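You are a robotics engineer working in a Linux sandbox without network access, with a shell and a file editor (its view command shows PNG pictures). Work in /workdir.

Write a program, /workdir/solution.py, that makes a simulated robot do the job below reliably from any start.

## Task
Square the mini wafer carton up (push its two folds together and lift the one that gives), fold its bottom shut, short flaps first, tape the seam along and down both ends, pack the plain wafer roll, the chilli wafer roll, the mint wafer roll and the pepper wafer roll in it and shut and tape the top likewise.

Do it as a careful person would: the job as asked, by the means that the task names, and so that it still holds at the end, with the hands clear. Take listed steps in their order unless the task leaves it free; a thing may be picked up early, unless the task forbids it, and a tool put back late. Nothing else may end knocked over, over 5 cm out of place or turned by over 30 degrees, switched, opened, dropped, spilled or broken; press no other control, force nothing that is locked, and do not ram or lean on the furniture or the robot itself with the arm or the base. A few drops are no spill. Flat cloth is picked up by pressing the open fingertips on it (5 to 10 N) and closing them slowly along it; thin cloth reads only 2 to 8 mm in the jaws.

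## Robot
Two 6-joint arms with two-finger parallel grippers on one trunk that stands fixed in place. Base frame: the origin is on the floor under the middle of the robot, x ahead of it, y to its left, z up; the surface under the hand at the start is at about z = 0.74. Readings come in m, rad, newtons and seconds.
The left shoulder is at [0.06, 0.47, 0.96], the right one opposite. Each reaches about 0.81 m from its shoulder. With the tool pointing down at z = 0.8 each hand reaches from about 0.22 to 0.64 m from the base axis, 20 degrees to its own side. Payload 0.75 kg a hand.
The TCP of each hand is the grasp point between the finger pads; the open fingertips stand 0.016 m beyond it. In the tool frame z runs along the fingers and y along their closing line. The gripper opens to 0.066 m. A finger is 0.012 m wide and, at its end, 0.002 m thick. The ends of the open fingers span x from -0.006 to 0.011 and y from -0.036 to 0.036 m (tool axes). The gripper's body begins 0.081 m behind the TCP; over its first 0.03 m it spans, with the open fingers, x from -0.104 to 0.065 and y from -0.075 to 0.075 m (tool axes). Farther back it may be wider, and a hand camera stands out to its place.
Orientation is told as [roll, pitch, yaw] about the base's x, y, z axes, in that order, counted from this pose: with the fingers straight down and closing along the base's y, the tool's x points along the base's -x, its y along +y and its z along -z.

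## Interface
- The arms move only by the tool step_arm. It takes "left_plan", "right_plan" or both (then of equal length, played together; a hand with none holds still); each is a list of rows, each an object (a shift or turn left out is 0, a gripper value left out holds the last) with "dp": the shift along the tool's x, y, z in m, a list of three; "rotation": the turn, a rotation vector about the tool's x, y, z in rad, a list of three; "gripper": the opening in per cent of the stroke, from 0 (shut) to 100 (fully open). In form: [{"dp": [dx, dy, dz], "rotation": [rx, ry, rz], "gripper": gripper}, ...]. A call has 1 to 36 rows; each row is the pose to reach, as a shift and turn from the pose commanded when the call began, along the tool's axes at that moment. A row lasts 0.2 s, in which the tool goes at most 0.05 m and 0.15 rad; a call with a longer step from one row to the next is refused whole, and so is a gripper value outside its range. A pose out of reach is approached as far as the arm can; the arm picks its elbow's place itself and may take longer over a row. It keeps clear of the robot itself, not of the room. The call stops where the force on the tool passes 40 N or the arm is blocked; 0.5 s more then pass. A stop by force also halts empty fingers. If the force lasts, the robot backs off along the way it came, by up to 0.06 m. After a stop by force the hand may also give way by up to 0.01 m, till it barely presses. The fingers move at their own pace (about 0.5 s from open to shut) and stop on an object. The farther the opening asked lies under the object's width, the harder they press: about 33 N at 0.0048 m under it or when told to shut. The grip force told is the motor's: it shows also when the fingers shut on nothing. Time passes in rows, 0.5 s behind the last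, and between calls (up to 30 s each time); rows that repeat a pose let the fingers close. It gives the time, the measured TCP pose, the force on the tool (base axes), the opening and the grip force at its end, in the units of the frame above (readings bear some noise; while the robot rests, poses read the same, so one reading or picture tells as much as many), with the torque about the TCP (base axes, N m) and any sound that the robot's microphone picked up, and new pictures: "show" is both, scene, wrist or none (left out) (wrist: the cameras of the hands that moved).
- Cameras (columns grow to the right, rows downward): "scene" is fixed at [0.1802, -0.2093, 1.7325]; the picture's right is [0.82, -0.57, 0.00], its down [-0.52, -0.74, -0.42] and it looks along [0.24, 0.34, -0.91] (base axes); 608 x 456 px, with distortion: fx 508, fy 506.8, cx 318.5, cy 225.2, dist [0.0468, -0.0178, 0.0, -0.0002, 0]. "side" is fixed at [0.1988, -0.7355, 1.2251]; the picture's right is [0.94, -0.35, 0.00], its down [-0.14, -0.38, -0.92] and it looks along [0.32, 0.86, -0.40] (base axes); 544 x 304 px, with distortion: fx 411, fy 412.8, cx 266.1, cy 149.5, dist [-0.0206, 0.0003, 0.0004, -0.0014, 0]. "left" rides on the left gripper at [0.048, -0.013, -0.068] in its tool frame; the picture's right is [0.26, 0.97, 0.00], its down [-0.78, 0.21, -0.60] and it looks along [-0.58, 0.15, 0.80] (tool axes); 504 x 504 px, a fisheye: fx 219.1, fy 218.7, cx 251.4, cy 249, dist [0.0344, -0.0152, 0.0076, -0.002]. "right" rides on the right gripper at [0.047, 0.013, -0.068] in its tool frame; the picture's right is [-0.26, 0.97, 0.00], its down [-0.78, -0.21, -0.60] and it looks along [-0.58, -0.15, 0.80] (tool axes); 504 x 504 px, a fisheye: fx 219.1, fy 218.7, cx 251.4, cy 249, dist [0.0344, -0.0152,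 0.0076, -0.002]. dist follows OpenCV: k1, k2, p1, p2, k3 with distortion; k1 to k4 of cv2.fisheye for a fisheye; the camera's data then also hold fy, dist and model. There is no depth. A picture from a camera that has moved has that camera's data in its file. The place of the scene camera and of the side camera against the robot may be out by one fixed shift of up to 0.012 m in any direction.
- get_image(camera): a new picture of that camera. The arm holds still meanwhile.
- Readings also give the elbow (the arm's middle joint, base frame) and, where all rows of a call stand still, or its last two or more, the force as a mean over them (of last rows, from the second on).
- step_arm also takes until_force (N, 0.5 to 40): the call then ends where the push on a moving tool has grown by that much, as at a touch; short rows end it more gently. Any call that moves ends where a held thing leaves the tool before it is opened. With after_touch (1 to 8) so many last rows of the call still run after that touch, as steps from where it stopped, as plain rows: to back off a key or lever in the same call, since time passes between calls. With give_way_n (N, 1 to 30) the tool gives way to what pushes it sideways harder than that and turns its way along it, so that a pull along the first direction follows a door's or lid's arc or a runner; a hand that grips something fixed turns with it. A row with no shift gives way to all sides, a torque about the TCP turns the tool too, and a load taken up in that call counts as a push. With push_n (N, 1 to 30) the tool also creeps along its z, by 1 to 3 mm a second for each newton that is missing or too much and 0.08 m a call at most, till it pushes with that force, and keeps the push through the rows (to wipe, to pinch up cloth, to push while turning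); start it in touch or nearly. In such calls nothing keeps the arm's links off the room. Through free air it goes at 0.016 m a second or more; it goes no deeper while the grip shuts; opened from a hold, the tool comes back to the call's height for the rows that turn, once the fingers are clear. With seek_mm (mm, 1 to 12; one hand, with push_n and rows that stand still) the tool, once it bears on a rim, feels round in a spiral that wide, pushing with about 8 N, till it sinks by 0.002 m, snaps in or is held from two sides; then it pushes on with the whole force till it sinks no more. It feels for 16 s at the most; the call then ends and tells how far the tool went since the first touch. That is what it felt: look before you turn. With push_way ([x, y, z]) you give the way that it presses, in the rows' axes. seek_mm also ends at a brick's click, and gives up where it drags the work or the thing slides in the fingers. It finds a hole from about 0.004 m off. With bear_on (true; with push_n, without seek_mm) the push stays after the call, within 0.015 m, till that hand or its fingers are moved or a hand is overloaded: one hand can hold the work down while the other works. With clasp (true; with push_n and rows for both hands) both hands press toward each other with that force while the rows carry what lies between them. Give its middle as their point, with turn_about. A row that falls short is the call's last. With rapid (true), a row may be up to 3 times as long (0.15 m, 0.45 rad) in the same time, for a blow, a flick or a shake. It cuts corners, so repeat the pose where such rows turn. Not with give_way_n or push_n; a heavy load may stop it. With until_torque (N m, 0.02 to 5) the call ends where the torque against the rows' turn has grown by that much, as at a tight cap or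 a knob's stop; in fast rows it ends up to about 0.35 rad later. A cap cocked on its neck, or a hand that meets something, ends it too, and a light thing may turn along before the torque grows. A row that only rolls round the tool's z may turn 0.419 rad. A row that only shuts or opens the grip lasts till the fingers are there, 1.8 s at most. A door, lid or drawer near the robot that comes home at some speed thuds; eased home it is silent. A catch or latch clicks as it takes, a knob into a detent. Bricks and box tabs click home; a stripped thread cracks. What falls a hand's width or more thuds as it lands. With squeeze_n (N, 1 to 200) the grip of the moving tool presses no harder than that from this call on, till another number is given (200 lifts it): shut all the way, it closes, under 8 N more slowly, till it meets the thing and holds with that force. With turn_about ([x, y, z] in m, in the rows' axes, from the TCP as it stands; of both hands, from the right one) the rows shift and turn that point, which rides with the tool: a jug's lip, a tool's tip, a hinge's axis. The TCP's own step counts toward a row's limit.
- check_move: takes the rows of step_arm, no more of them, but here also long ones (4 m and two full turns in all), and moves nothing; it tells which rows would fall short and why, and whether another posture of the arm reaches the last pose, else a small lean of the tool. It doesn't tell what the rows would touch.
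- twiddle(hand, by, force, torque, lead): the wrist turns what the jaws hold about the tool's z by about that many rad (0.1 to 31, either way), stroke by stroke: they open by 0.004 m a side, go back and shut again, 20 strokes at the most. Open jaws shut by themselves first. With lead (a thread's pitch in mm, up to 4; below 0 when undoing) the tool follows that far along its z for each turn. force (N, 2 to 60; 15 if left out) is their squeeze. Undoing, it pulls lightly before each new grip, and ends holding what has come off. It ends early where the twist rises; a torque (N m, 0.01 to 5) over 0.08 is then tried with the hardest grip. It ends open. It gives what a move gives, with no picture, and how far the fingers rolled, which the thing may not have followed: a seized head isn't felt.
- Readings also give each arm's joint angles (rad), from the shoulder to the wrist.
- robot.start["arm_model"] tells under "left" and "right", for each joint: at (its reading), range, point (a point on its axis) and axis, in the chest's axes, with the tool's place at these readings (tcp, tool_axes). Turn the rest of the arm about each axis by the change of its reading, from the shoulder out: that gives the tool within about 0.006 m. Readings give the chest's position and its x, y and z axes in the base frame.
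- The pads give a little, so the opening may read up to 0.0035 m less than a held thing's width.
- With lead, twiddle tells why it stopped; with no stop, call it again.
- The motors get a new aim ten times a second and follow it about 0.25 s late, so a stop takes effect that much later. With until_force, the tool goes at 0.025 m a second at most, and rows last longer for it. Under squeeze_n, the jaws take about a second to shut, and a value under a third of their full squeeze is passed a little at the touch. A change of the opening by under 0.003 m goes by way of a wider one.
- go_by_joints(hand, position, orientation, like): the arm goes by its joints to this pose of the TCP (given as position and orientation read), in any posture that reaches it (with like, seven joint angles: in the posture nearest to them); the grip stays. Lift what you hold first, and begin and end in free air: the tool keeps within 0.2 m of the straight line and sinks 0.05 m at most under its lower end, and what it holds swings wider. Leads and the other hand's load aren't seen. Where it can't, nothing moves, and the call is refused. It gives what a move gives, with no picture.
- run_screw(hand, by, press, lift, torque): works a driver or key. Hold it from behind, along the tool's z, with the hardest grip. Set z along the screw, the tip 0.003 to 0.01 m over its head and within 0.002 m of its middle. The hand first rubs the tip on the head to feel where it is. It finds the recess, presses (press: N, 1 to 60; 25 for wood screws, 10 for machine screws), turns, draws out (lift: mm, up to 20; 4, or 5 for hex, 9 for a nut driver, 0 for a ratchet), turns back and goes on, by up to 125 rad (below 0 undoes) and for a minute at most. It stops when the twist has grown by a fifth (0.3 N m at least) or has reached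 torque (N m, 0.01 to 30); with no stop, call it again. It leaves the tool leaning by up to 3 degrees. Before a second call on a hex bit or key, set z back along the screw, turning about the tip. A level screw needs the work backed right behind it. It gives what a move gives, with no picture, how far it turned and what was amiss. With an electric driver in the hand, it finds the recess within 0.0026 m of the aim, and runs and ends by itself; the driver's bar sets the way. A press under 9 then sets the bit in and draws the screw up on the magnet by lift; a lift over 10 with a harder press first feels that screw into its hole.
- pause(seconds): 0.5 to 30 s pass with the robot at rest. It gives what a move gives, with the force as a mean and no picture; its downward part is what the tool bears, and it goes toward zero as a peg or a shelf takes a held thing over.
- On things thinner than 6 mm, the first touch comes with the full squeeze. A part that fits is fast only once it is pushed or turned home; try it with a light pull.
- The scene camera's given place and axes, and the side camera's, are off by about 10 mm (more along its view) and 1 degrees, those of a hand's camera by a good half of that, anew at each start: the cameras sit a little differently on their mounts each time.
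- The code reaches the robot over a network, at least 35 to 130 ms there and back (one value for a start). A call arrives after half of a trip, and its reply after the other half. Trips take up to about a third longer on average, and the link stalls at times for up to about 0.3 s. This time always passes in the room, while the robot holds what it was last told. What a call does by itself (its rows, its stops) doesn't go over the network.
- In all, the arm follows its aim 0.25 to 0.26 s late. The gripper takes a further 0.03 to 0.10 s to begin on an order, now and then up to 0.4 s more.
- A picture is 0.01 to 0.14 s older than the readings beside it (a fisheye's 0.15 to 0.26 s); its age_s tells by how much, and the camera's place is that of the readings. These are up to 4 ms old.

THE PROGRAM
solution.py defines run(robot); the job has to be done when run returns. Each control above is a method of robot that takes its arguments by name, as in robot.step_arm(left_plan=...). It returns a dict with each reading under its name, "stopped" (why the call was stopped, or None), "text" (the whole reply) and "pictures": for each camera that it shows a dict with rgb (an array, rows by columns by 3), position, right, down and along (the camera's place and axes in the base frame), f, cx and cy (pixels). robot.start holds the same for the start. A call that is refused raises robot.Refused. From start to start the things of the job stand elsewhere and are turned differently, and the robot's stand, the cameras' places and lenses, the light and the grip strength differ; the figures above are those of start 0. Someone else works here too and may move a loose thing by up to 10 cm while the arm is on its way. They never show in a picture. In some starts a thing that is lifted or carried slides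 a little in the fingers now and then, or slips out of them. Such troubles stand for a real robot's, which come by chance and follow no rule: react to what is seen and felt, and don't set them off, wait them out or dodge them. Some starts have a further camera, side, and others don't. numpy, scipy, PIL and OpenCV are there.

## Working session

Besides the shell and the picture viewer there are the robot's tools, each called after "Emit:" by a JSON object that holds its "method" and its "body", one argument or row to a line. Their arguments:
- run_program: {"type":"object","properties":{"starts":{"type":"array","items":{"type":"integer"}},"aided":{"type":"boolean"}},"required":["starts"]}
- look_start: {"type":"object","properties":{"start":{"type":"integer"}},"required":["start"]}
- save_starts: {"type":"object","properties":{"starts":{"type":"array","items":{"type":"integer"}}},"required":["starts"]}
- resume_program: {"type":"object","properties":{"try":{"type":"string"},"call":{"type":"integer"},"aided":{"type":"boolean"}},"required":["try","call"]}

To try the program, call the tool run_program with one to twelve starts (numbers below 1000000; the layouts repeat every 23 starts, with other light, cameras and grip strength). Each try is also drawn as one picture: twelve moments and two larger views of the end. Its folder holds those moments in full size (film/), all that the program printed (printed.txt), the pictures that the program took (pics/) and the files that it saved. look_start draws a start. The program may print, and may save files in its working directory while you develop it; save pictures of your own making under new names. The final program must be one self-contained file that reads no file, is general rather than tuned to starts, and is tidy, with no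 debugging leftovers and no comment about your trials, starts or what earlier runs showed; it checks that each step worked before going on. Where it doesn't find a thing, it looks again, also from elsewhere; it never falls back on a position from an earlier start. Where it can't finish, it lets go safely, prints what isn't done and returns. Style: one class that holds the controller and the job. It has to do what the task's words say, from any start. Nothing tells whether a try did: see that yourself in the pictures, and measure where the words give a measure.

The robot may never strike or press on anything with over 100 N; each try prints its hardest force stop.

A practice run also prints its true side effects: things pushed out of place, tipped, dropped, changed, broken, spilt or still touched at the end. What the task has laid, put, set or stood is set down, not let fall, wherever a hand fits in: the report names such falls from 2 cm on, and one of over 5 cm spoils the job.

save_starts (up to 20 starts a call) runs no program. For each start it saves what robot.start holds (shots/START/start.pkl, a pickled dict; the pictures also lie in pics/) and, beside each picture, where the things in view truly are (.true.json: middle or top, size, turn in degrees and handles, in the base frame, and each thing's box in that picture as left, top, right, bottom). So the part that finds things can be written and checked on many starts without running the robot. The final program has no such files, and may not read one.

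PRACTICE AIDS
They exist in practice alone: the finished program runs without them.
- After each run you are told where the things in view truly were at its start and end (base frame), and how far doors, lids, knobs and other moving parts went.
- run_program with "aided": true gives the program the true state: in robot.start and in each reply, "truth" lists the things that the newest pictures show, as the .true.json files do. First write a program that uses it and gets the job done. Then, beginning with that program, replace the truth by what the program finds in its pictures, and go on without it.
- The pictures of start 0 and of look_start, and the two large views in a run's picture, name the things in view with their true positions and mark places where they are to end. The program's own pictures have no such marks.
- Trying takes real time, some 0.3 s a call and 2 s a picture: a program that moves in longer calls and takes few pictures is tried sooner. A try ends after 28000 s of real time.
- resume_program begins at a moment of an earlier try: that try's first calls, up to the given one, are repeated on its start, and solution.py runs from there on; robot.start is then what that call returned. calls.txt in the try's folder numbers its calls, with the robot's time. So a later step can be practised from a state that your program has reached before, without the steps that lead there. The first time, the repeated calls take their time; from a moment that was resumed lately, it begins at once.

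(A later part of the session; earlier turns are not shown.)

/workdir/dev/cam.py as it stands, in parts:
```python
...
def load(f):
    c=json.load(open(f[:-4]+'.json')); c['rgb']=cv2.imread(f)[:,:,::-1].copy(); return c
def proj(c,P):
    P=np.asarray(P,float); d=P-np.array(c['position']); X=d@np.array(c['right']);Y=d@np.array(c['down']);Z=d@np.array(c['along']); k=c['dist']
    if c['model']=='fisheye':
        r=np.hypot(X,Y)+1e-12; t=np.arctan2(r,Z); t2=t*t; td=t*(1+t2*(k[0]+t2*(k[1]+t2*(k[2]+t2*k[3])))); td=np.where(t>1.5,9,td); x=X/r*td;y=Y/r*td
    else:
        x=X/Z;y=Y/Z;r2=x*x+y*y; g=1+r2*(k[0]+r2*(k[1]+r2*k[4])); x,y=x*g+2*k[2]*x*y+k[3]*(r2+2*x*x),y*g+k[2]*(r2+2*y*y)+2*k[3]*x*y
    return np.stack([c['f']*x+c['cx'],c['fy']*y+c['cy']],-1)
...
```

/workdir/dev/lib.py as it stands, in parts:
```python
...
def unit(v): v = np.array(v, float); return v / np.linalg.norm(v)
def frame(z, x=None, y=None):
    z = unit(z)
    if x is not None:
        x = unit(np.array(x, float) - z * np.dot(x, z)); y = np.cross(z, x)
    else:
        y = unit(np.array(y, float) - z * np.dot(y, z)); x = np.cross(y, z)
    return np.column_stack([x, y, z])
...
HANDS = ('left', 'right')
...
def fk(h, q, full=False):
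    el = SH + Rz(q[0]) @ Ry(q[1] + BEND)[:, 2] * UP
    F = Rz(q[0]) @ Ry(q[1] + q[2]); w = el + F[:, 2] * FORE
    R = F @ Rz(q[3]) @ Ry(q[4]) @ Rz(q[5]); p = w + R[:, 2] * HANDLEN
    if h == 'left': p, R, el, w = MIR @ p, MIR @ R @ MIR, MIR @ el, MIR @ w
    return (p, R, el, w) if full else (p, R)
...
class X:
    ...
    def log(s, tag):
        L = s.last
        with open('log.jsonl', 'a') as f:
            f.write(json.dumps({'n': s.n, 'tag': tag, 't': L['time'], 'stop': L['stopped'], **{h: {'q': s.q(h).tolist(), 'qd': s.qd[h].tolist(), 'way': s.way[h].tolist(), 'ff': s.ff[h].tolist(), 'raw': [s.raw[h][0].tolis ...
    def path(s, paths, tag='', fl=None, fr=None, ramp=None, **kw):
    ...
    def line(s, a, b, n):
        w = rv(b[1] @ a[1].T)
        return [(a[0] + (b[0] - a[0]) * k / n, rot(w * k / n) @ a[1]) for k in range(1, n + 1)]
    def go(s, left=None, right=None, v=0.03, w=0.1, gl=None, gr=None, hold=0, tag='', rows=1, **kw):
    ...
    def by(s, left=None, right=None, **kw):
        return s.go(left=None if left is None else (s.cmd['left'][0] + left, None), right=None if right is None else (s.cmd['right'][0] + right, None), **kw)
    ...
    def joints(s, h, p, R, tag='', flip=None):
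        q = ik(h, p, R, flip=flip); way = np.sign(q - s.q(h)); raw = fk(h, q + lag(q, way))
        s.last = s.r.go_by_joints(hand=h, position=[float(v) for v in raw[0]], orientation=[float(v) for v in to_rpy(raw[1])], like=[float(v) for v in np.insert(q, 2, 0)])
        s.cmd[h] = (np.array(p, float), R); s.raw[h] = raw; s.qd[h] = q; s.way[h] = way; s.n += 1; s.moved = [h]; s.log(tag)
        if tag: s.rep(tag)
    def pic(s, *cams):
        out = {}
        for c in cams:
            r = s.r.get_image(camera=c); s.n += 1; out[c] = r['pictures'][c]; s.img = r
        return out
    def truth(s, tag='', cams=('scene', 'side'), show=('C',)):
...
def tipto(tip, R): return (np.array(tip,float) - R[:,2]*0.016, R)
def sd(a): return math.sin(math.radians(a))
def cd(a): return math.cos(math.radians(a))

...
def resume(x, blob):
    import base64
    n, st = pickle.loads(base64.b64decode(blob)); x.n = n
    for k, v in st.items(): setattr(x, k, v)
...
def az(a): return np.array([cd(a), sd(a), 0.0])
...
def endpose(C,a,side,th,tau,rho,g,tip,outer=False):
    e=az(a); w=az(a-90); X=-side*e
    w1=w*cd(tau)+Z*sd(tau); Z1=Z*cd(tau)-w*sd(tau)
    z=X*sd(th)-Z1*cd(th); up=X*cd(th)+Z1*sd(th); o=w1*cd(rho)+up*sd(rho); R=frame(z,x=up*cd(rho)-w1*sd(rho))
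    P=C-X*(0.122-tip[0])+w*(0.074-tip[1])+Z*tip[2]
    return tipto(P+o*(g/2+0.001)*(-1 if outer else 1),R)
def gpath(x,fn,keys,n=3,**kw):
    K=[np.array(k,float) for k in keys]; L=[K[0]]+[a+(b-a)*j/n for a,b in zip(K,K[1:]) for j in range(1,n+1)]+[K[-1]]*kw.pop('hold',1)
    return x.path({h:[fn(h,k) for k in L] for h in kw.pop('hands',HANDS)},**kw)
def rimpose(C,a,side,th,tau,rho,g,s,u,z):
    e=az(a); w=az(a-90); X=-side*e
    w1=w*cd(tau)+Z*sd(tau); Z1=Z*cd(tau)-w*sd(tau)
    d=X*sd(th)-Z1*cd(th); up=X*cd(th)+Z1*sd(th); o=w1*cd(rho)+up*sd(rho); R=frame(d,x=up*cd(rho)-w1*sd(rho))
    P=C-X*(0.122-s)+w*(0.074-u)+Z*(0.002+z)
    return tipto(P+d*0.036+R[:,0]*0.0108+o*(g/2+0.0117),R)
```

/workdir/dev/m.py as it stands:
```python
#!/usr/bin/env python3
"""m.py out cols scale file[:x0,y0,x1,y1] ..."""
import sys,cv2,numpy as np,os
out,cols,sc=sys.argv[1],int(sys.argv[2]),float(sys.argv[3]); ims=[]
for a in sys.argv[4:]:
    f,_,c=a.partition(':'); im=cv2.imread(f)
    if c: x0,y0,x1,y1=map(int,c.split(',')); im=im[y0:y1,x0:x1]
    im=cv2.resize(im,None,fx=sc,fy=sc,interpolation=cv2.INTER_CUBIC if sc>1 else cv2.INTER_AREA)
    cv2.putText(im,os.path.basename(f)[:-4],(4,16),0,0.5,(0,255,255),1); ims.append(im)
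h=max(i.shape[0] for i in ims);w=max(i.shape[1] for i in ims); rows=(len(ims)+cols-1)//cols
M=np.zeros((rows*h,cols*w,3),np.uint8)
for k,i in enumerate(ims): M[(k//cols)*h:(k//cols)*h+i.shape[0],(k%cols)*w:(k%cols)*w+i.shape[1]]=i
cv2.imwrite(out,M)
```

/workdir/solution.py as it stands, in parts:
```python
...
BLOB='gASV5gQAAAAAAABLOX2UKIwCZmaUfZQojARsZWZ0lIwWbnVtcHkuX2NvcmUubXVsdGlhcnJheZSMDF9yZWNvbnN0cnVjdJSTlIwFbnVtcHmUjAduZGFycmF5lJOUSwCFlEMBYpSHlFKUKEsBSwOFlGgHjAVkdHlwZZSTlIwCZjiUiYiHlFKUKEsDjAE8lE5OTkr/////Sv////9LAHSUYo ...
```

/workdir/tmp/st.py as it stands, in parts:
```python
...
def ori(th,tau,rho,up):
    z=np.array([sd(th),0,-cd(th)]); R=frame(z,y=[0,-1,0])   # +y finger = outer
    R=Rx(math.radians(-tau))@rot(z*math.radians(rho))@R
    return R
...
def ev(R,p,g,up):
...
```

Emit:
{"method": "resume_program", "body": {
  "try": "runs/026_start15",
  "call": 57,
  "aided": true
}}

```text
start 15: the program ran to its end; ended at 125 s after 20 calls; force stops 0; side effects: none; picture: runs/031_start15/film.png
truly, at the start (base frame, m): mini wafer carton middle [0.365, 0.032, 0.742], turned -90.0 degrees; plain wafer roll middle [0.25, 0.27, 0.765], turned -88.0 degrees; mini wafer carton inside top [0.33, 0.032, 0.816], turned -90.0 degrees; chilli wafer roll middle [0.336, 0.262, 0.765], turned -93.0 degrees; mint wafer roll middle [0.422, 0.27, 0.765], turned -89.0 degrees; pepper wafer roll middle [0.508, 0.262, 0.765], turned -92.0 degrees; mini wafer carton front bottom flap middle [0.287, 0.032, 0.742], turned to 0.0 degrees (shut 90.0, open 0.0); mini wafer carton back bottom flap middle [0.287, -0.112, 0.751], turned to 0.0 degrees (shut 90.0, open 0.0); mini wafer carton left bottom flap middle [0.291, 0.08, 0.748], turned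 to 0.0 degrees (shut 90.0, open 0.0); mini wafer carton back wall middle [0.365, -0.112, 0.751], turned to 178.0 degrees (shut 90.0, open 0.0); mini wafer carton left wall middle [0.365, 0.08, 0.748], turned to 2.0 degrees (shut 90.0, open 0.0); mini wafer carton front top flap middle [0.443, 0.032, 0.742], turned to 0.0 degrees (shut 90.0, open 0.0); mini wafer carton back top flap middle [0.443, -0.112, 0.751], turned to 0.0 degrees (shut 90.0, open 0.0); mini wafer carton left top flap middle [0.439, 0.08, 0.748], turned to 0.0 degrees (shut 90.0, open 0.0)
truly, at the end (base frame, m): mini wafer carton middle [0.305, -0.053, 0.854], turned -97.0 degrees; plain wafer roll middle [0.25, 0.27, 0.765], turned -88.0 degrees; mini wafer carton inside top [0.379, -0.062, 0.889], turned -97.0 degrees; chilli wafer roll middle [0.336, 0.262, 0.765], turned -93.0 degrees; mint wafer roll middle [0.422, 0.27, 0.765], turned -89.0 degrees; pepper wafer roll middle [0.508, 0.262, 0.765], turned -92.0 degrees; mini wafer carton left bottom flap middle [0.389, 0.024, 0.907], turned to 63.6 degrees (shut 90.0, open 0.0); mini wafer carton right bottom flap middle [0.369, -0.153, 0.908], turned to 62.5 degrees (shut 90.0, open 0.0); mini wafer carton left wall middle [0.394, 0.056, 0.854], turned to 88.0 degrees (shut 90.0, open 0.0); mini wafer carton back bottom flap middle [0.454, -0.076, 0.932], turned to -2.1 degrees (shut 90.0, open 0.0); mini wafer carton right wall middle [0.364, -0.185, 0.854], turned to 88.0 degrees (shut 90.0, open 0.0); mini wafer carton front bottom flap middle [0.305, -0.053, 0.932], turned to -1.4 degrees (shut 90.0, open 0.0); mini wafer carton back wall middle [0.452, -0.076, 0.854], turned to 92.0 degrees (shut 90.0, open 0.0); mini wafer carton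 left top flap middle [0.394, 0.056, 0.78], turned to 0.0 degrees (shut 90.0, open 0.0); mini wafer carton right top flap middle [0.363, -0.185, 0.78], turned to -0.0 degrees (shut 90.0, open 0.0); mini wafer carton back top flap middle [0.452, -0.076, 0.776], turned to 0.5 degrees (shut 90.0, open 0.0)
truly, parts that move: mini wafer carton front bottom flap turns from 90 (shut) to 0 (open) degrees: 0 at the start, -8.9 to 0 on the way, -1.4 at the end; mini wafer carton back bottom flap turns from 90 (shut) to 0 (open) degrees: 0 at the start, -13.8 to 55.6 on the way, -2.1 at the end; mini wafer carton left bottom flap turns from 90 (shut) to 0 (open) degrees: 0 at the start, 0 to 101.8 on the way, 63.6 at the end; mini wafer carton back wall turns from 90 (shut) to 0 (open) degrees: 178 at the start, 91.7 to 178 on the way, 92 at the end; mini wafer carton left wall turns from 90 (shut) to 0 (open) degrees: 2 at the start, 2 to 88.3 on the way, 88 at the end; mini wafer carton front top flap turns from 90 (shut) to 0 (open) degrees: 0 at the start, 0 to 1.5 on the way, 1.5 at the end; mini wafer carton back top flap turns from 90 (shut) to 0 (open) degrees: 0 at the start, -6 to 2.1 on the way, 0.5 at the end; mini wafer carton left top flap turns from 90 (shut) to 0 (open) degrees: 0 at the start, 0 to 0 on the way, 0 at the end
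#62 short |l 426,31,910 e=0,-1,9 eR=-1,1,1 F=1,1,26 g=64.1/0 |r 430,-156,902 e=0,-0,1 eR=0,2,-2 F=5,-2,29 g=63.4/0
#64  walls r/b/l 87.3/92.7/87.3 bottom f/b/l/r -1.4/-1.5/101.8/98.5 top f/b/l/r ?/0.9/0/-0 | C [0.309, -0.053, 0.854] yaw -96.0 tilt 90
#65 roll |l 408,29,925 e=-4,1,10 eR=-0,0,1 F=-1,-3,18 g=62.5/0 |r 413,-153,918 e=-2,-1,3 eR=0,1,-2 F=4,5,14 g=60.5/2
#66  walls r/b/l 87.3/92.7/87.3 bottom f/b/l/r -1.4/18.5/94.8/92.5 top f/b/l/r ?/0.1/0/-0 | C [0.308, -0.053, 0.854] yaw -96.0 tilt 90
#67 k4 |l 394,30,918 e=-2,3,5 eR=-0,1,1 F=-0,1,19 g=43.3/0 |r 402,-155,914 e=2,-4,1 eR=-0,1,-2 F=6,5,15 g=43.3/0
#68  walls r/b/l 88.3/91.7/88.3 bottom f/b/l/r -3.2/44.1/92.7/91.3 top f/b/l/r ?/2/0/-0 | C [0.309, -0.053, 0.854] yaw -97.0 tilt 90
#69 k5 |l 392,32,912 e=-1,4,4 eR=-0,2,1 F=-1,2,25 g=29.9/0 |r 397,-156,909 e=1,-3,1 eR=-0,0,-1 F=2,-0,27 g=31.1/0
#71  walls r/b/l 88/92/88 bottom f/b/l/r -8.6/55.4/92.2/91.3 top f/b/l/r ?/-0.3/0/-0 | C [0.304, -0.053, 0.854] yaw -97.0 tilt 90
#73 back |l 423,29,911 e=-3,-3,10 eR=-1,-0,0 F=-3,-1,22 g=62.7/0 |r 430,-158,903 e=1,-2,2 eR=-0,1,-1 F=-2,-2,20 g=64.3/0
#74  walls r/b/l 88/92/88 bottom f/b/l/r -1.4/-13.8/101.2/98.8 top f/b/l/r ?/-6/0/-0 | C [0.297, -0.052, 0.853] yaw -97.0 tilt 90
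#75 off |l 424,72,969 e=-1,0,-2 eR=0,-0,0 F=3,-2,-1 g=66.2/0 |r 428,-196,970 e=-2,-0,-1 eR=-0,-0,0 F=-0,0,-3 g=66.2/0
#77  walls r/b/l 88/92/88 bottom f/b/l/r -1.4/-2.1/63.6/62.5 top f/b/l/r ?/0.5/0/-0 | C [0.305, -0.053, 0.854] yaw -97.0 tilt 90
```

```bash
cd /workdir; P=runs/031_start15/pics; ls $P/*.png | tr '\n' ' '; python3 dev/m.py tmp/a.png 3 2.2 $(ls $P/*scene.png | sed -n '1,3p' | sed 's/$/:300,70,580,330/') $(ls $P/*side.png | sed -n '2p;5p;6p' | sed 's/$/:150,0,400,230/')
```

```text
runs/031_start15/pics/079_side.png runs/031_start15/pics/086_scene.png runs/031_start15/pics/087_side.png runs/031_start15/pics/089_side.png runs/031_start15/pics/092_side.png runs/031_start15/pics/094_scene.png runs/031_start15/pics/095_side.png runs/031_start15/pics/099_side.png runs/031_start15/pics/101_scene.png runs/031_start15/pics/102_side.png 
```

View /workdir/tmp/a.png

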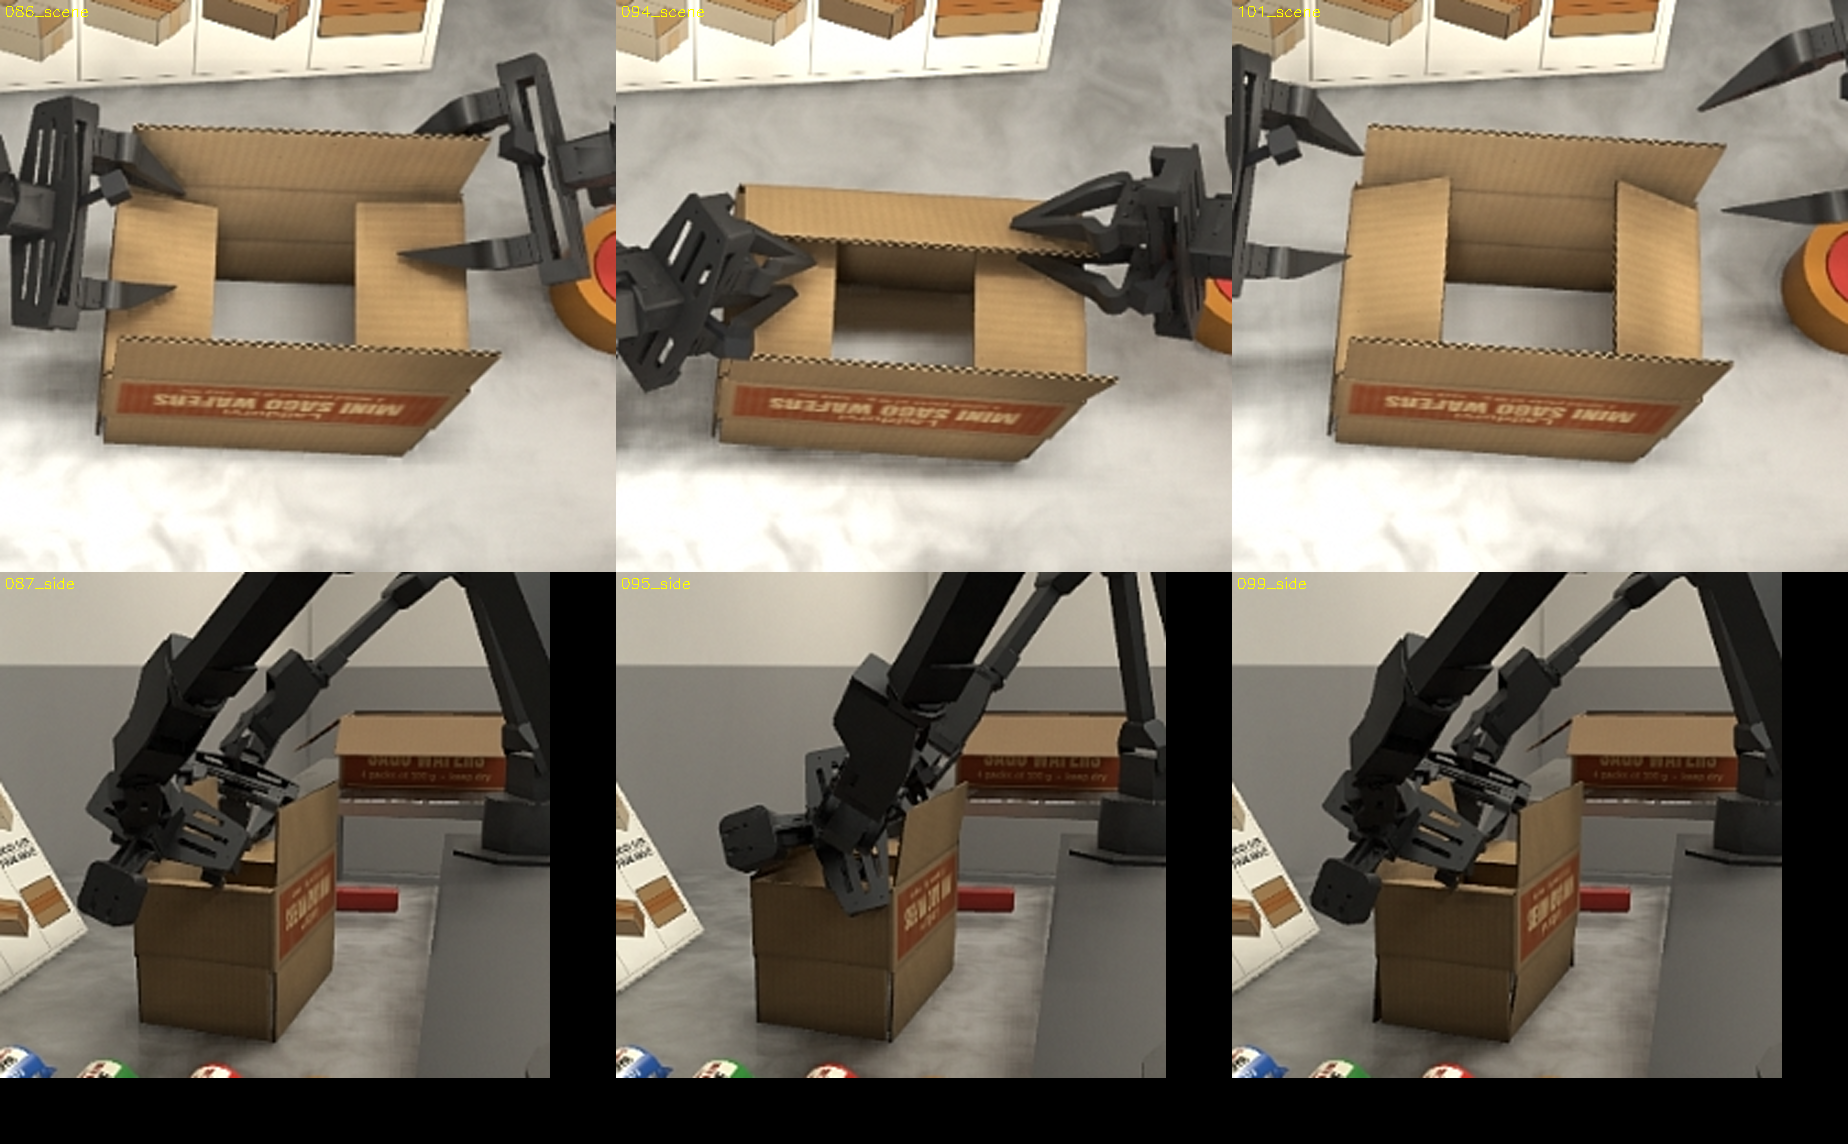

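```bash
cd /workdir; cat > dev/ov.py <<'E'
#!/usr/bin/env python3
"""ov.py run n pic[:crop] ... overlays the read fingers and true flap edges"""
import sys,json,glob; sys.path.insert(0,'/workdir/dev')
from cam import *; from lib import *
def state(run,n):
    L=[json.loads(l) for l in open(run+'/log.jsonl')]; e=[e for e in L if e['n']<=n][-1]
    T={}
    for l in open(run+'/truth.jsonl'):
        t=json.loads(l)
        if n<t['n']<=n+2: T.update(t['T'])
    return e,T
def draw(run,n,f,crop,sc=3):
    c=load(f); e,T=state(run,n); x0,y0,x1,y1=crop
    im=cv2.resize(c['rgb'][y0:y1,x0:x1,::-1],None,fx=sc,fy=sc,interpolation=cv2.INTER_CUBIC)
    pt=lambda P: tuple(int(v) for v in (proj(c,P)+0.5-[x0,y0])*sc)
    for h in HANDS:
        p,R=fk(h,np.array(e[h]['q'])); g=e[h]['g']
        for sg in (1,-1):
            cv2.line(im,pt(p+R@[0,sg*g/2,0.016]),pt(p+R@[0,sg*g/2,-0.03]),(0,255,0),1); cv2.circle(im,pt(p+R@[0,sg*g/2,0.016]),3,(0,255,0),1)
    for k,t in T.items():
        if 'flap' in k:
            pv=np.array(t['pivot']); ce=np.array(t['centre']); ax=unit(t['axis']); d=ce-pv; d-=ax*(d@ax); hw=0.117 if ('front' in k or 'back' in k) else 0.0695
            Q=[ce+a*ax*hw+b*unit(d)*0.036 for a,b in ((1,1),(1,-1),(-1,-1),(-1,1))]
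            if ce[2]>0.8:
                for i in range(4): cv2.line(im,pt(Q[i]),pt(Q[i-1]),(255,255,0),1)
    return im
if __name__=='__main__':
    ims=[]
    for a in sys.argv[1:]:
        r,n,f,cr=a.split(':'); run=glob.glob(f'/workdir/runs/{int(r):03d}_*')[0]
        ims.append(draw(run,int(n),f'{run}/pics/{f}.png',list(map(int,cr.split(',')))))
    h=max(i.shape[0] for i in ims); cv2.imwrite('/workdir/tmp/a.png',np.hstack([np.pad(i,((0,h-i.shape[0]),(0,0),(0,0))) for i in ims]))
E
python3 dev/ov.py 31:75:101_scene:300,70,580,300 31:62:086_scene:300,70,580,300
```

```text
(no output)
```

View /workdir/tmp/a.png

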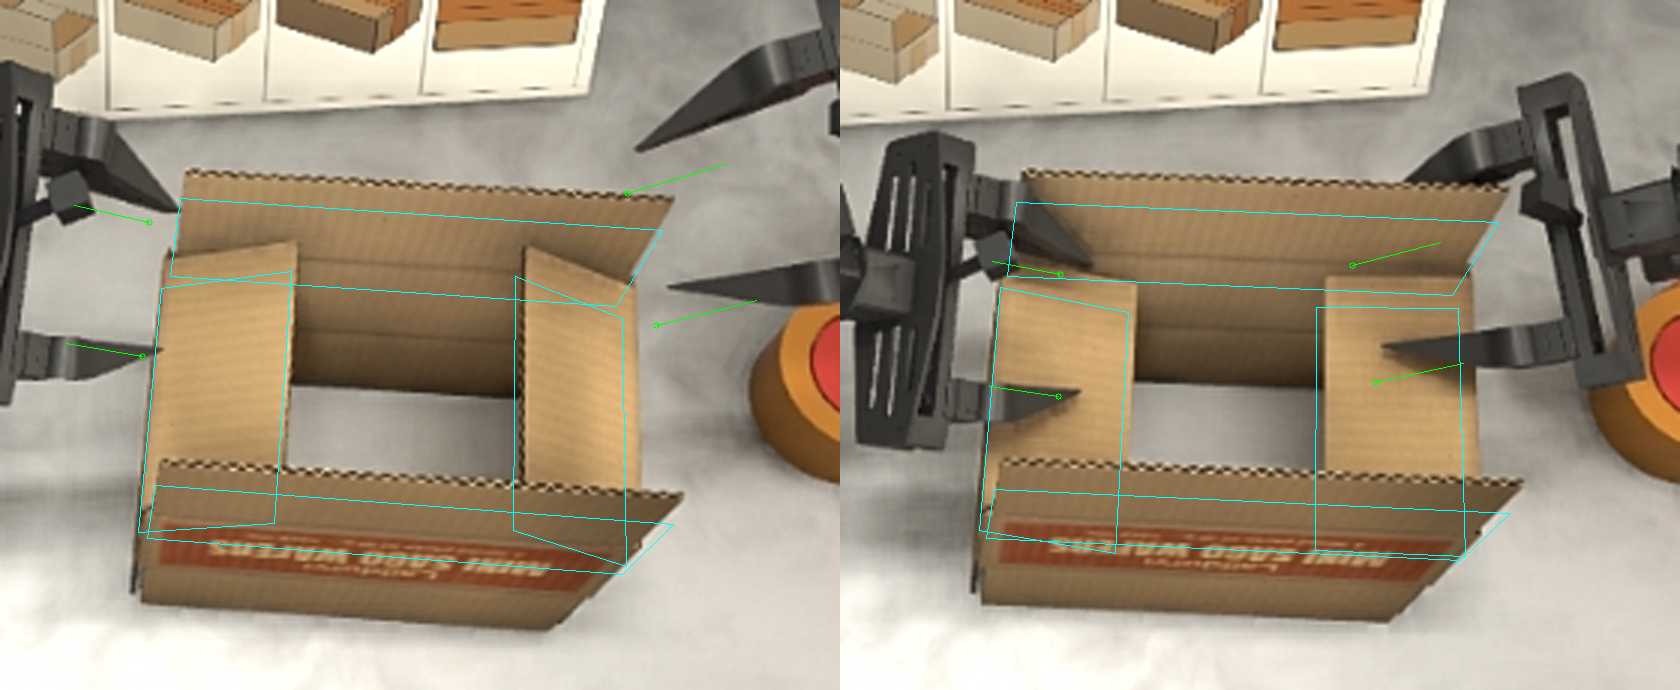

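```bash
cd /workdir; cat > dev/e1.py <<'E'
def run(robot):
    x = X(robot); resume(x,BLOB)
    C,a=np.array([0.366,-0.063,0.889]),91
    def f(h,k):
        if h=='left': return rimpose(C+[0.01,0.008,0.005],a,1,54,0,0,0,k[3],0.115,k[5])+(0,)
        return rimpose(C,a,-1,54,*k)+(k[2]/0.066*100,)
    k0=[8,12,0.066,-0.04,0.053,0.07]; k1=[8,12,0.066,-0.005,0.053,0.03]; k2=[8,12,0.066,0,0.053,0]; k3=[25,25,0.062,0,0.053,0]; k4=[37,34,0.045,0,0.053,0]; k5=[39,35,0.03,0,0.053,0]
    x.by(left=[0,0.05,0.03],right=[0,-0.05,0.03])
    for h in HANDS: x.joints(h,*f(h,k0)[:2])
    gpath(x,f,[k0,k1,k2],n=4)
    gpath(x,f,[k2,k2],fl=[0,0,-10],fr=[0,0,-10],tag='short'); x.truth(cams=('side',))
    gpath(x,f,[k2,k3,k4,k5],n=4,hands=['right'],tag='k5'); x.truth()
    robot.pause(seconds=5); x.n+=1
    gpath(x,f,[k5,k4,k3,k2],n=3,hands=['right'],tag='back'); x.truth(cams=('side',))
    gpath(x,f,[k2,k1,k0],n=3,fr=[0,0,0],ramp=2,hands=['right'],tag='off'); x.truth(cams=('side',))
    e=az(a); w=az(a-90); R=frame(e*sd(30)-Z*cd(30),x=-w)
    def on(sg,b,R,s,r=0.052,off=0.006): return tipto(C+e*s+sg*w*(0.074-r*sd(b)+off*cd(b))+Z*(0.004+r*cd(b)+off*sd(b)),R)
    x.joints('right',*on(1,20,R,-0.03,0.09,0.03)); x.go(right=on(1,20,R,-0.03),gr=0,hold=1)
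    x.go(right=[on(1,b,R,-0.03) for b in (35,50)],v=0.01,hold=1,tag='A50'); x.truth(cams=('side',))
    x.go(right=[on(1,b,R,-0.03) for b in (70,95)],v=0.01,fr=[0,0,-12],hold=1,tag='A90'); x.truth()
    gpath(x,f,[k2,k1,k0],n=3,fl=[0,0,0],ramp=2,hands=['left'],tag='off'); x.truth(cams=('side',))
E
python3 dev/mk.py dev/e1.py 26 57
```

```text
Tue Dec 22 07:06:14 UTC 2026
/workdir/runs/026_start15 57 55 off None
dry run ok
```

Emit:
{"method": "resume_program", "body": {
  "try": "runs/026_start15",
  "call": 57,
  "aided": true
}}

```text
start 15: the program ran to its end; ended at 127 s after 23 calls; force stops 0; side effects: mixed case back is still touched; mixed case back bottom is still touched; picture: runs/032_start15/film.png
truly, at the start (base frame, m): mini wafer carton middle [0.365, 0.032, 0.742], turned -90.0 degrees; plain wafer roll middle [0.25, 0.27, 0.765], turned -88.0 degrees; mini wafer carton inside top [0.33, 0.032, 0.816], turned -90.0 degrees; chilli wafer roll middle [0.336, 0.262, 0.765], turned -93.0 degrees; mint wafer roll middle [0.422, 0.27, 0.765], turned -89.0 degrees; pepper wafer roll middle [0.508, 0.262, 0.765], turned -92.0 degrees; mini wafer carton front bottom flap middle [0.287, 0.032, 0.742], turned to 0.0 degrees (shut 90.0, open 0.0); mini wafer carton back bottom flap middle [0.287, -0.112, 0.751], turned to 0.0 degrees (shut 90.0, open 0.0); mini wafer carton left bottom flap middle [0.291, 0.08, 0.748], turned to 0.0 degrees (shut 90.0, open 0.0); mini wafer carton back wall middle [0.365, -0.112, 0.751], turned to 178.0 degrees (shut 90.0, open 0.0); mini wafer carton left wall middle [0.365, 0.08, 0.748], turned to 2.0 degrees (shut 90.0, open 0.0); mini wafer carton front top flap middle [0.443, 0.032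, 0.742], turned to 0.0 degrees (shut 90.0, open 0.0); mini wafer carton back top flap middle [0.443, -0.112, 0.751], turned to 0.0 degrees (shut 90.0, open 0.0); mini wafer carton left top flap middle [0.439, 0.08, 0.748], turned to 0.0 degrees (shut 90.0, open 0.0)
truly, at the end (base frame, m): mini wafer carton middle [0.243, -0.04, 0.854], turned -109.0 degrees; plain wafer roll middle [0.25, 0.27, 0.765], turned -88.0 degrees; mini wafer carton inside top [0.313, -0.065, 0.888], turned -109.0 degrees; chilli wafer roll middle [0.336, 0.262, 0.765], turned -93.0 degrees; mint wafer roll middle [0.422, 0.27, 0.765], turned -89.0 degrees; pepper wafer roll middle [0.508, 0.262, 0.765], turned -92.0 degrees; mini wafer carton back bottom flap middle [0.37, -0.078, 0.927], turned to 26.1 degrees (shut 90.0, open 0.0); mini wafer carton back wall middle [0.385, -0.083, 0.854], turned to 87.7 degrees (shut 90.0, open 0.0); mini wafer carton left bottom flap middle [0.344, 0.018, 0.892], turned to 87.9 degrees (shut 90.0, open 0.0); mini wafer carton left wall middle [0.354, 0.053, 0.854], turned to 92.3 degrees (shut 90.0, open 0.0); mini wafer carton right bottom flap middle [0.285, -0.142, 0.898], turned to 78.8 degrees (shut 90.0, open 0.0); mini wafer carton back top flap middle [0.389, -0.085, 0.776], turned to -6.6 degrees (shut 90.0, open 0.0); mini wafer carton right wall middle [0.274, -0.177, 0.854], turned to 92.3 degrees (shut 90.0, open 0.0); mini wafer carton front bottom flap middle [0.242, -0.04, 0.931], turned to -1.4 degrees (shut 90.0, open 0.0); mini wafer carton left top flap middle [0.354, 0.053, 0.78], turned to 0.0 degrees (shut 90.0, open 0.0); mini wafer carton right top flap middle [0.274, -0.177, 0.78], turned to -0.0 degrees (shut 90.0, open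 0.0)
truly, parts that move: mini wafer carton front bottom flap turns from 90 (shut) to 0 (open) degrees: 0 at the start, -1.4 to 0 on the way, -1.4 at the end; mini wafer carton back bottom flap turns from 90 (shut) to 0 (open) degrees: 0 at the start, -1.4 to 56 on the way, 26.1 at the end; mini wafer carton left bottom flap turns from 90 (shut) to 0 (open) degrees: 0 at the start, 0 to 107.8 on the way, 87.9 at the end; mini wafer carton back wall turns from 90 (shut) to 0 (open) degrees: 178 at the start, 87.3 to 178 on the way, 87.7 at the end; mini wafer carton left wall turns from 90 (shut) to 0 (open) degrees: 2 at the start, 2 to 92.7 on the way, 92.3 at the end; mini wafer carton front top flap turns from 90 (shut) to 0 (open) degrees: 0 at the start, 0 to 5 on the way, 5 at the end; mini wafer carton back top flap turns from 90 (shut) to 0 (open) degrees: 0 at the start, -6.6 to 0 on the way, -6.6 at the end; mini wafer carton left top flap turns from 90 (shut) to 0 (open) degrees: 0 at the start, 0 to 0 on the way, 0 at the end
#62 short |l 344,42,897 e=-1,-2,4 eR=-1,0,0 F=1,-0,20 g=0.2/1 |r 430,-156,904 e=1,-0,3 eR=1,1,-1 F=3,-1,19 g=63.7/0
#63  walls r/b/l 87.3/92.7/87.4 bottom f/b/l/r -1.4/-1.4/107.2/98.2 top f/b/l/r 1.2/?/0/-0 | C [0.292, -0.061, 0.854] yaw -89.0 tilt 90
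#64 k5 |r 396,-155,908 e=1,-1,1 eR=0,0,-1 F=4,4,14 g=28.4/2
#66  walls r/b/l 87.3/92.7/87.3 bottom f/b/l/r -1.4/55.1/107.5/91.7 top f/b/l/r 2.3/?/0/-0 | C [0.291, -0.061, 0.854] yaw -89.0 tilt 90
#68 back |r 433,-157,904 e=4,-1,3 eR=0,1,-2 F=3,0,15 g=63.5/0
#69  walls r/b/l 87.4/92.6/87.4 bottom f/b/l/r -1.4/28.8/107.6/98.5 top f/b/l/r 3.6/?/0/-0 | C [0.289, -0.062, 0.854] yaw -89.0 tilt 90
#70 off |r 429,-196,969 e=-1,0,-2 eR=-0,0,0 F=-0,0,-2 g=65.7/0
#71  walls r/b/l 87.5/92.5/87.5 bottom f/b/l/r -1.4/28.5/107.7/88 top f/b/l/r 2.9/-1.4/0/? | C [0.289, -0.061, 0.854] yaw -89.0 tilt 90
#74 A50 |r 410,-103,949 e=6,-2,4 eR=0,-1,-1 F=7,2,2 g=0.0/17
#75  walls r/b/l 92.7/87.3/92.7 bottom f/b/l/r -1.4/29.8/107.7/79.5 top f/b/l/r 3.2/-1.3/0/? | C [0.277, -0.061, 0.854] yaw -95.0 tilt 90
#76 A90 |r 396,-108,907 e=8,-8,-2 eR=0,0,-2 F=9,-1,20 g=0.0/17
#78  walls r/b/l 92.6/87.4/92.6 bottom f/b/l/r -1.4/28.2/107.8/79 top f/b/l/r 5/-1.4/0/? | C [0.249, -0.044, 0.854] yaw -109.0 tilt 90
#79 off |l 345,84,962 e=1,1,-1 eR=0,0,-0 F=2,-3,-2 g=0.1/0
#80  walls r/b/l 92.3/87.7/92.3 bottom f/b/l/r -1.4/26.1/87.9/78.8 top f/b/l/r ?/-6.6/0/-0 | C [0.243, -0.04, 0.854] yaw -109.0 tilt 90
```

```bash
cd /workdir; cat > tmp/st3.py <<'E'
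import sys; sys.path.insert(0,'/workdir/dev'); sys.path.insert(0,'/workdir/tmp')
from st import *
for th,tau,rho,g,z in ((54,39,35,.03,.024),(52,33,28,.036,.024),(50,27,22,.042,.024),(47,18,14,.052,.023),(45,10,8,.062,.022),(42,0,0,.066,.02),(42,-3,0,.066,.006)):
    R=ori(th,tau,-rho,1); p=np.array([0.043,0.041,z])-R@[0,g/2,0.016]
    e=ev(R,p,g,1 if R[2,0]>0 or rho>30 else -1); print(th,tau,rho,g,{k:round(v*(1 if k=='beta' else 1000)) for k,v in e.items()},np.round((p+R@[0,-g/2,0.016])*1000))
E
python3 tmp/st3.py; cat > dev/e1.py <<'E'
def run(robot):
    x = X(robot); resume(x,BLOB)
    C,a=np.array([0.366,-0.063,0.889]),91
    def fo(h,k): return endpose(C,a,-1,k[0],k[1],k[2],k[3],[0.043,k[4],k[5]],True)+(k[3]/0.066*100,)
    print(x.cmd['right'][0],fo('right',[54,39,35,.03,0.041,.024])[0])
    K=[[54,39,35,.03,0.041,.024],[50,27,22,.042,0.041,.023],[45,10,8,.062,0.042,.021],[42,0,0,.066,0.043,.019]]
    gpath(x,fo,K,n=4,hands=['right'],fr=[0,0,-4],ramp=3,tag='open'); x.truth()
    gpath(x,fo,[K[-1],[42,-3,0,0.066,0.046,0.005]],n=4,hands=['right'],fr=[0,0,-15],tag='flat'); x.truth()
    x.by(left=[0,0.05,0.08],fl=[0,0,0],ramp=1,tag='off'); x.truth(cams=('side',))
E
python3 dev/mk.py dev/e1.py 32 66
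```

```text
54 39 35 0.03 {'beta': 68, 'r': 51, 'outer': 0, 'inner': 12, 'bodyA': 42, 'B': 9, 'rim': 1, 'wall': 41} [33. 51. -2.]
52 33 28 0.036 {'beta': 66, 'r': 51, 'outer': 0, 'inner': 17, 'bodyA': 44, 'B': 5, 'rim': 1, 'wall': 40} [33. 60. -4.]
50 27 22 0.042 {'beta': 67, 'r': 41, 'outer': 0, 'inner': 18, 'bodyA': 48, 'B': 5, 'rim': 0, 'wall': 40} [33. 70. -4.]
47 18 14 0.052 {'beta': 70, 'r': 41, 'outer': 0, 'inner': 23, 'bodyA': 56, 'B': 19, 'rim': 7, 'wall': 40} [34. 86. -1.]
45 10 8 0.062 {'beta': 73, 'r': 42, 'outer': 0, 'inner': 31, 'bodyA': 63, 'B': 15, 'rim': 17, 'wall': 40} [ 37. 100.   5.]
42 0 0 0.066 {'beta': 76, 'r': 43, 'outer': 0, 'inner': 35, 'bodyA': 69, 'B': 19, 'rim': 36, 'wall': 41} [ 43. 107.  20.]
42 -3 0 0.066 {'beta': 96, 'r': 39, 'outer': 0, 'inner': 35, 'bodyA': 70, 'B': 20, 'rim': 28, 'wall': 34} [ 43. 107.   9.]
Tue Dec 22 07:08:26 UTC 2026
/workdir/runs/032_start15 66 64 k5 None
dry run ok
```

Emit:
{"method": "resume_program", "body": {
  "try": "runs/032_start15",
  "call": 66,
  "aided": true
}}

```text
start 15: the program ran to its end; ended at 114 s after 8 calls; force stops 0; side effects: mixed case back is still touched; mixed case back bottom is still touched; mixed case right bottom is still touched; picture: runs/033_start15/film.png
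truly, at the start (base frame, m): mini wafer carton middle [0.365, 0.032, 0.742], turned -90.0 degrees; plain wafer roll middle [0.25, 0.27, 0.765], turned -88.0 degrees; mini wafer carton inside top [0.33, 0.032, 0.816], turned -90.0 degrees; chilli wafer roll middle [0.336, 0.262, 0.765], turned -93.0 degrees; mint wafer roll middle [0.422, 0.27, 0.765], turned -89.0 degrees; pepper wafer roll middle [0.508, 0.262, 0.765], turned -92.0 degrees; mini wafer carton front bottom flap middle [0.287, 0.032, 0.742], turned to 0.0 degrees (shut 90.0, open 0.0); mini wafer carton back bottom flap middle [0.287, -0.112, 0.751], turned to 0.0 degrees (shut 90.0, open 0.0); mini wafer carton left bottom flap middle [0.291, 0.08, 0.748], turned to 0.0 degrees (shut 90.0, open 0.0); mini wafer carton back wall middle [0.365, -0.112, 0.751], turned to 178.0 degrees (shut 90.0, open 0.0); mini wafer carton left wall middle [0.365, 0.08, 0.748], turned to 2.0 degrees (shut 90.0, open 0.0); mini wafer carton front top flap middle [0.443, 0.032, 0.742], turned to 0.0 degrees (shut 90.0, open 0.0); mini wafer carton back top flap middle [0.443, -0.112, 0.751], turned to 0.0 degrees (shut 90.0, open 0.0); mini wafer carton left top flap middle [0.439, 0.08, 0.748], turned to 0.0 degrees (shut 90.0, open 0.0)
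truly, at the end (base frame, m): mini wafer carton middle [0.267, -0.046, 0.854], turned -100.0 degrees; plain wafer roll middle [0.25, 0.27, 0.765], turned -88.0 degrees; mini wafer carton inside top [0.34, -0.059, 0.889], turned -100.0 degrees; chilli wafer roll middle [0.336, 0.262, 0.765], turned -93.0 degrees; mint wafer roll middle [0.422, 0.27, 0.765], turned -89.0 degrees; pepper wafer roll middle [0.508, 0.262, 0.765], turned -92.0 degrees; mini wafer carton right bottom flap middle [0.325, -0.142, 0.895], turned to 83.9 degrees (shut 90.0, open 0.0); mini wafer carton right wall middle [0.319, -0.179, 0.854], turned to 90.5 degrees (shut 90.0, open 0.0); mini wafer carton back bottom flap middle [0.397, -0.068, 0.928], turned to 26.2 degrees (shut 90.0, open 0.0); mini wafer carton left bottom flap middle [0.355, 0.025, 0.894], turned to 84.7 degrees (shut 90.0, open 0.0); mini wafer carton back wall middle [0.413, -0.071, 0.854], turned to 89.5 degrees (shut 90.0, open 0.0); mini wafer carton left wall middle [0.362, 0.061, 0.854], turned to 90.5 degrees (shut 90.0, open 0.0); mini wafer carton right top flap middle [0.318, -0.179, 0.78], turned to -0.0 degrees (shut 90.0, open 0.0); mini wafer carton front bottom flap middle [0.266, -0.046, 0.932], turned to -1.3 degrees (shut 90.0, open 0.0); mini wafer carton back top flap middle [0.415, -0.071, 0.776], turned to -2.2 degrees (shut 90.0, open 0.0); mini wafer carton left top flap middle [0.362, 0.061, 0.78], turned to 0.0 degrees (shut 90.0, open 0.0)
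truly, parts that move: mini wafer carton front bottom flap turns from 90 (shut) to 0 (open) degrees: 0 at the start, -1.4 to 0 on the way, -1.3 at the end; mini wafer carton back bottom flap turns from 90 (shut) to 0 (open) degrees: 0 at the start, -1.4 to 55.1 on the way, 26.2 at the end; mini wafer carton left bottom flap turns from 90 (shut) to 0 (open) degrees: 0 at the start, 0 to 107.9 on the way, 84.7 at the end; mini wafer carton back wall turns from 90 (shut) to 0 (open) degrees: 178 at the start, 87.4 to 178 on the way, 89.5 at the end; mini wafer carton left wall turns from 90 (shut) to 0 (open) degrees: 2 at the start, 2 to 92.5 on the way, 90.5 at the end; mini wafer carton front top flap turns from 90 (shut) to 0 (open) degrees: 0 at the start, 0 to 4.7 on the way, 4.7 at the end; mini wafer carton back top flap turns from 90 (shut) to 0 (open) degrees: 0 at the start, -2.2 to 0 on the way, -2.2 at the end; mini wafer carton left top flap turns from 90 (shut) to 0 (open) degrees: 0 at the start, 0 to 0 on the way, 0 at the end
[ 0.3959 -0.1541  0.9069] [ 0.3893 -0.1599  0.9063]
#67 open |r 369,-155,922 e=5,-2,2 eR=0,-1,0 F=0,-2,5 g=65.9/1
#69  walls r/b/l 92.5/87.5/92.5 bottom f/b/l/r -1.4/34.5/107.9/97.6 top f/b/l/r 4/?/0/-0 | C [0.274, -0.06, 0.854] yaw -96.0 tilt 90
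#70 flat |r 370,-156,915 e=7,-3,8 eR=0,-3,-0 F=3,-2,18 g=65.9/0
#72  walls r/b/l 92.5/87.5/92.5 bottom f/b/l/r -1.4/44.9/107.9/97.4 top f/b/l/r 4.7/?/0/-0 | C [0.273, -0.06, 0.854] yaw -96.0 tilt 90
#73 off |l 346,95,972 e=1,1,-1 eR=0,0,-0 F=3,-2,-1 g=0.0/0
#74  walls r/b/l 90.5/89.5/90.5 bottom f/b/l/r -1.3/26.2/84.7/83.9 top f/b/l/r ?/-2.2/0/-0 | C [0.267, -0.046, 0.854] yaw -100.0 tilt 90
```

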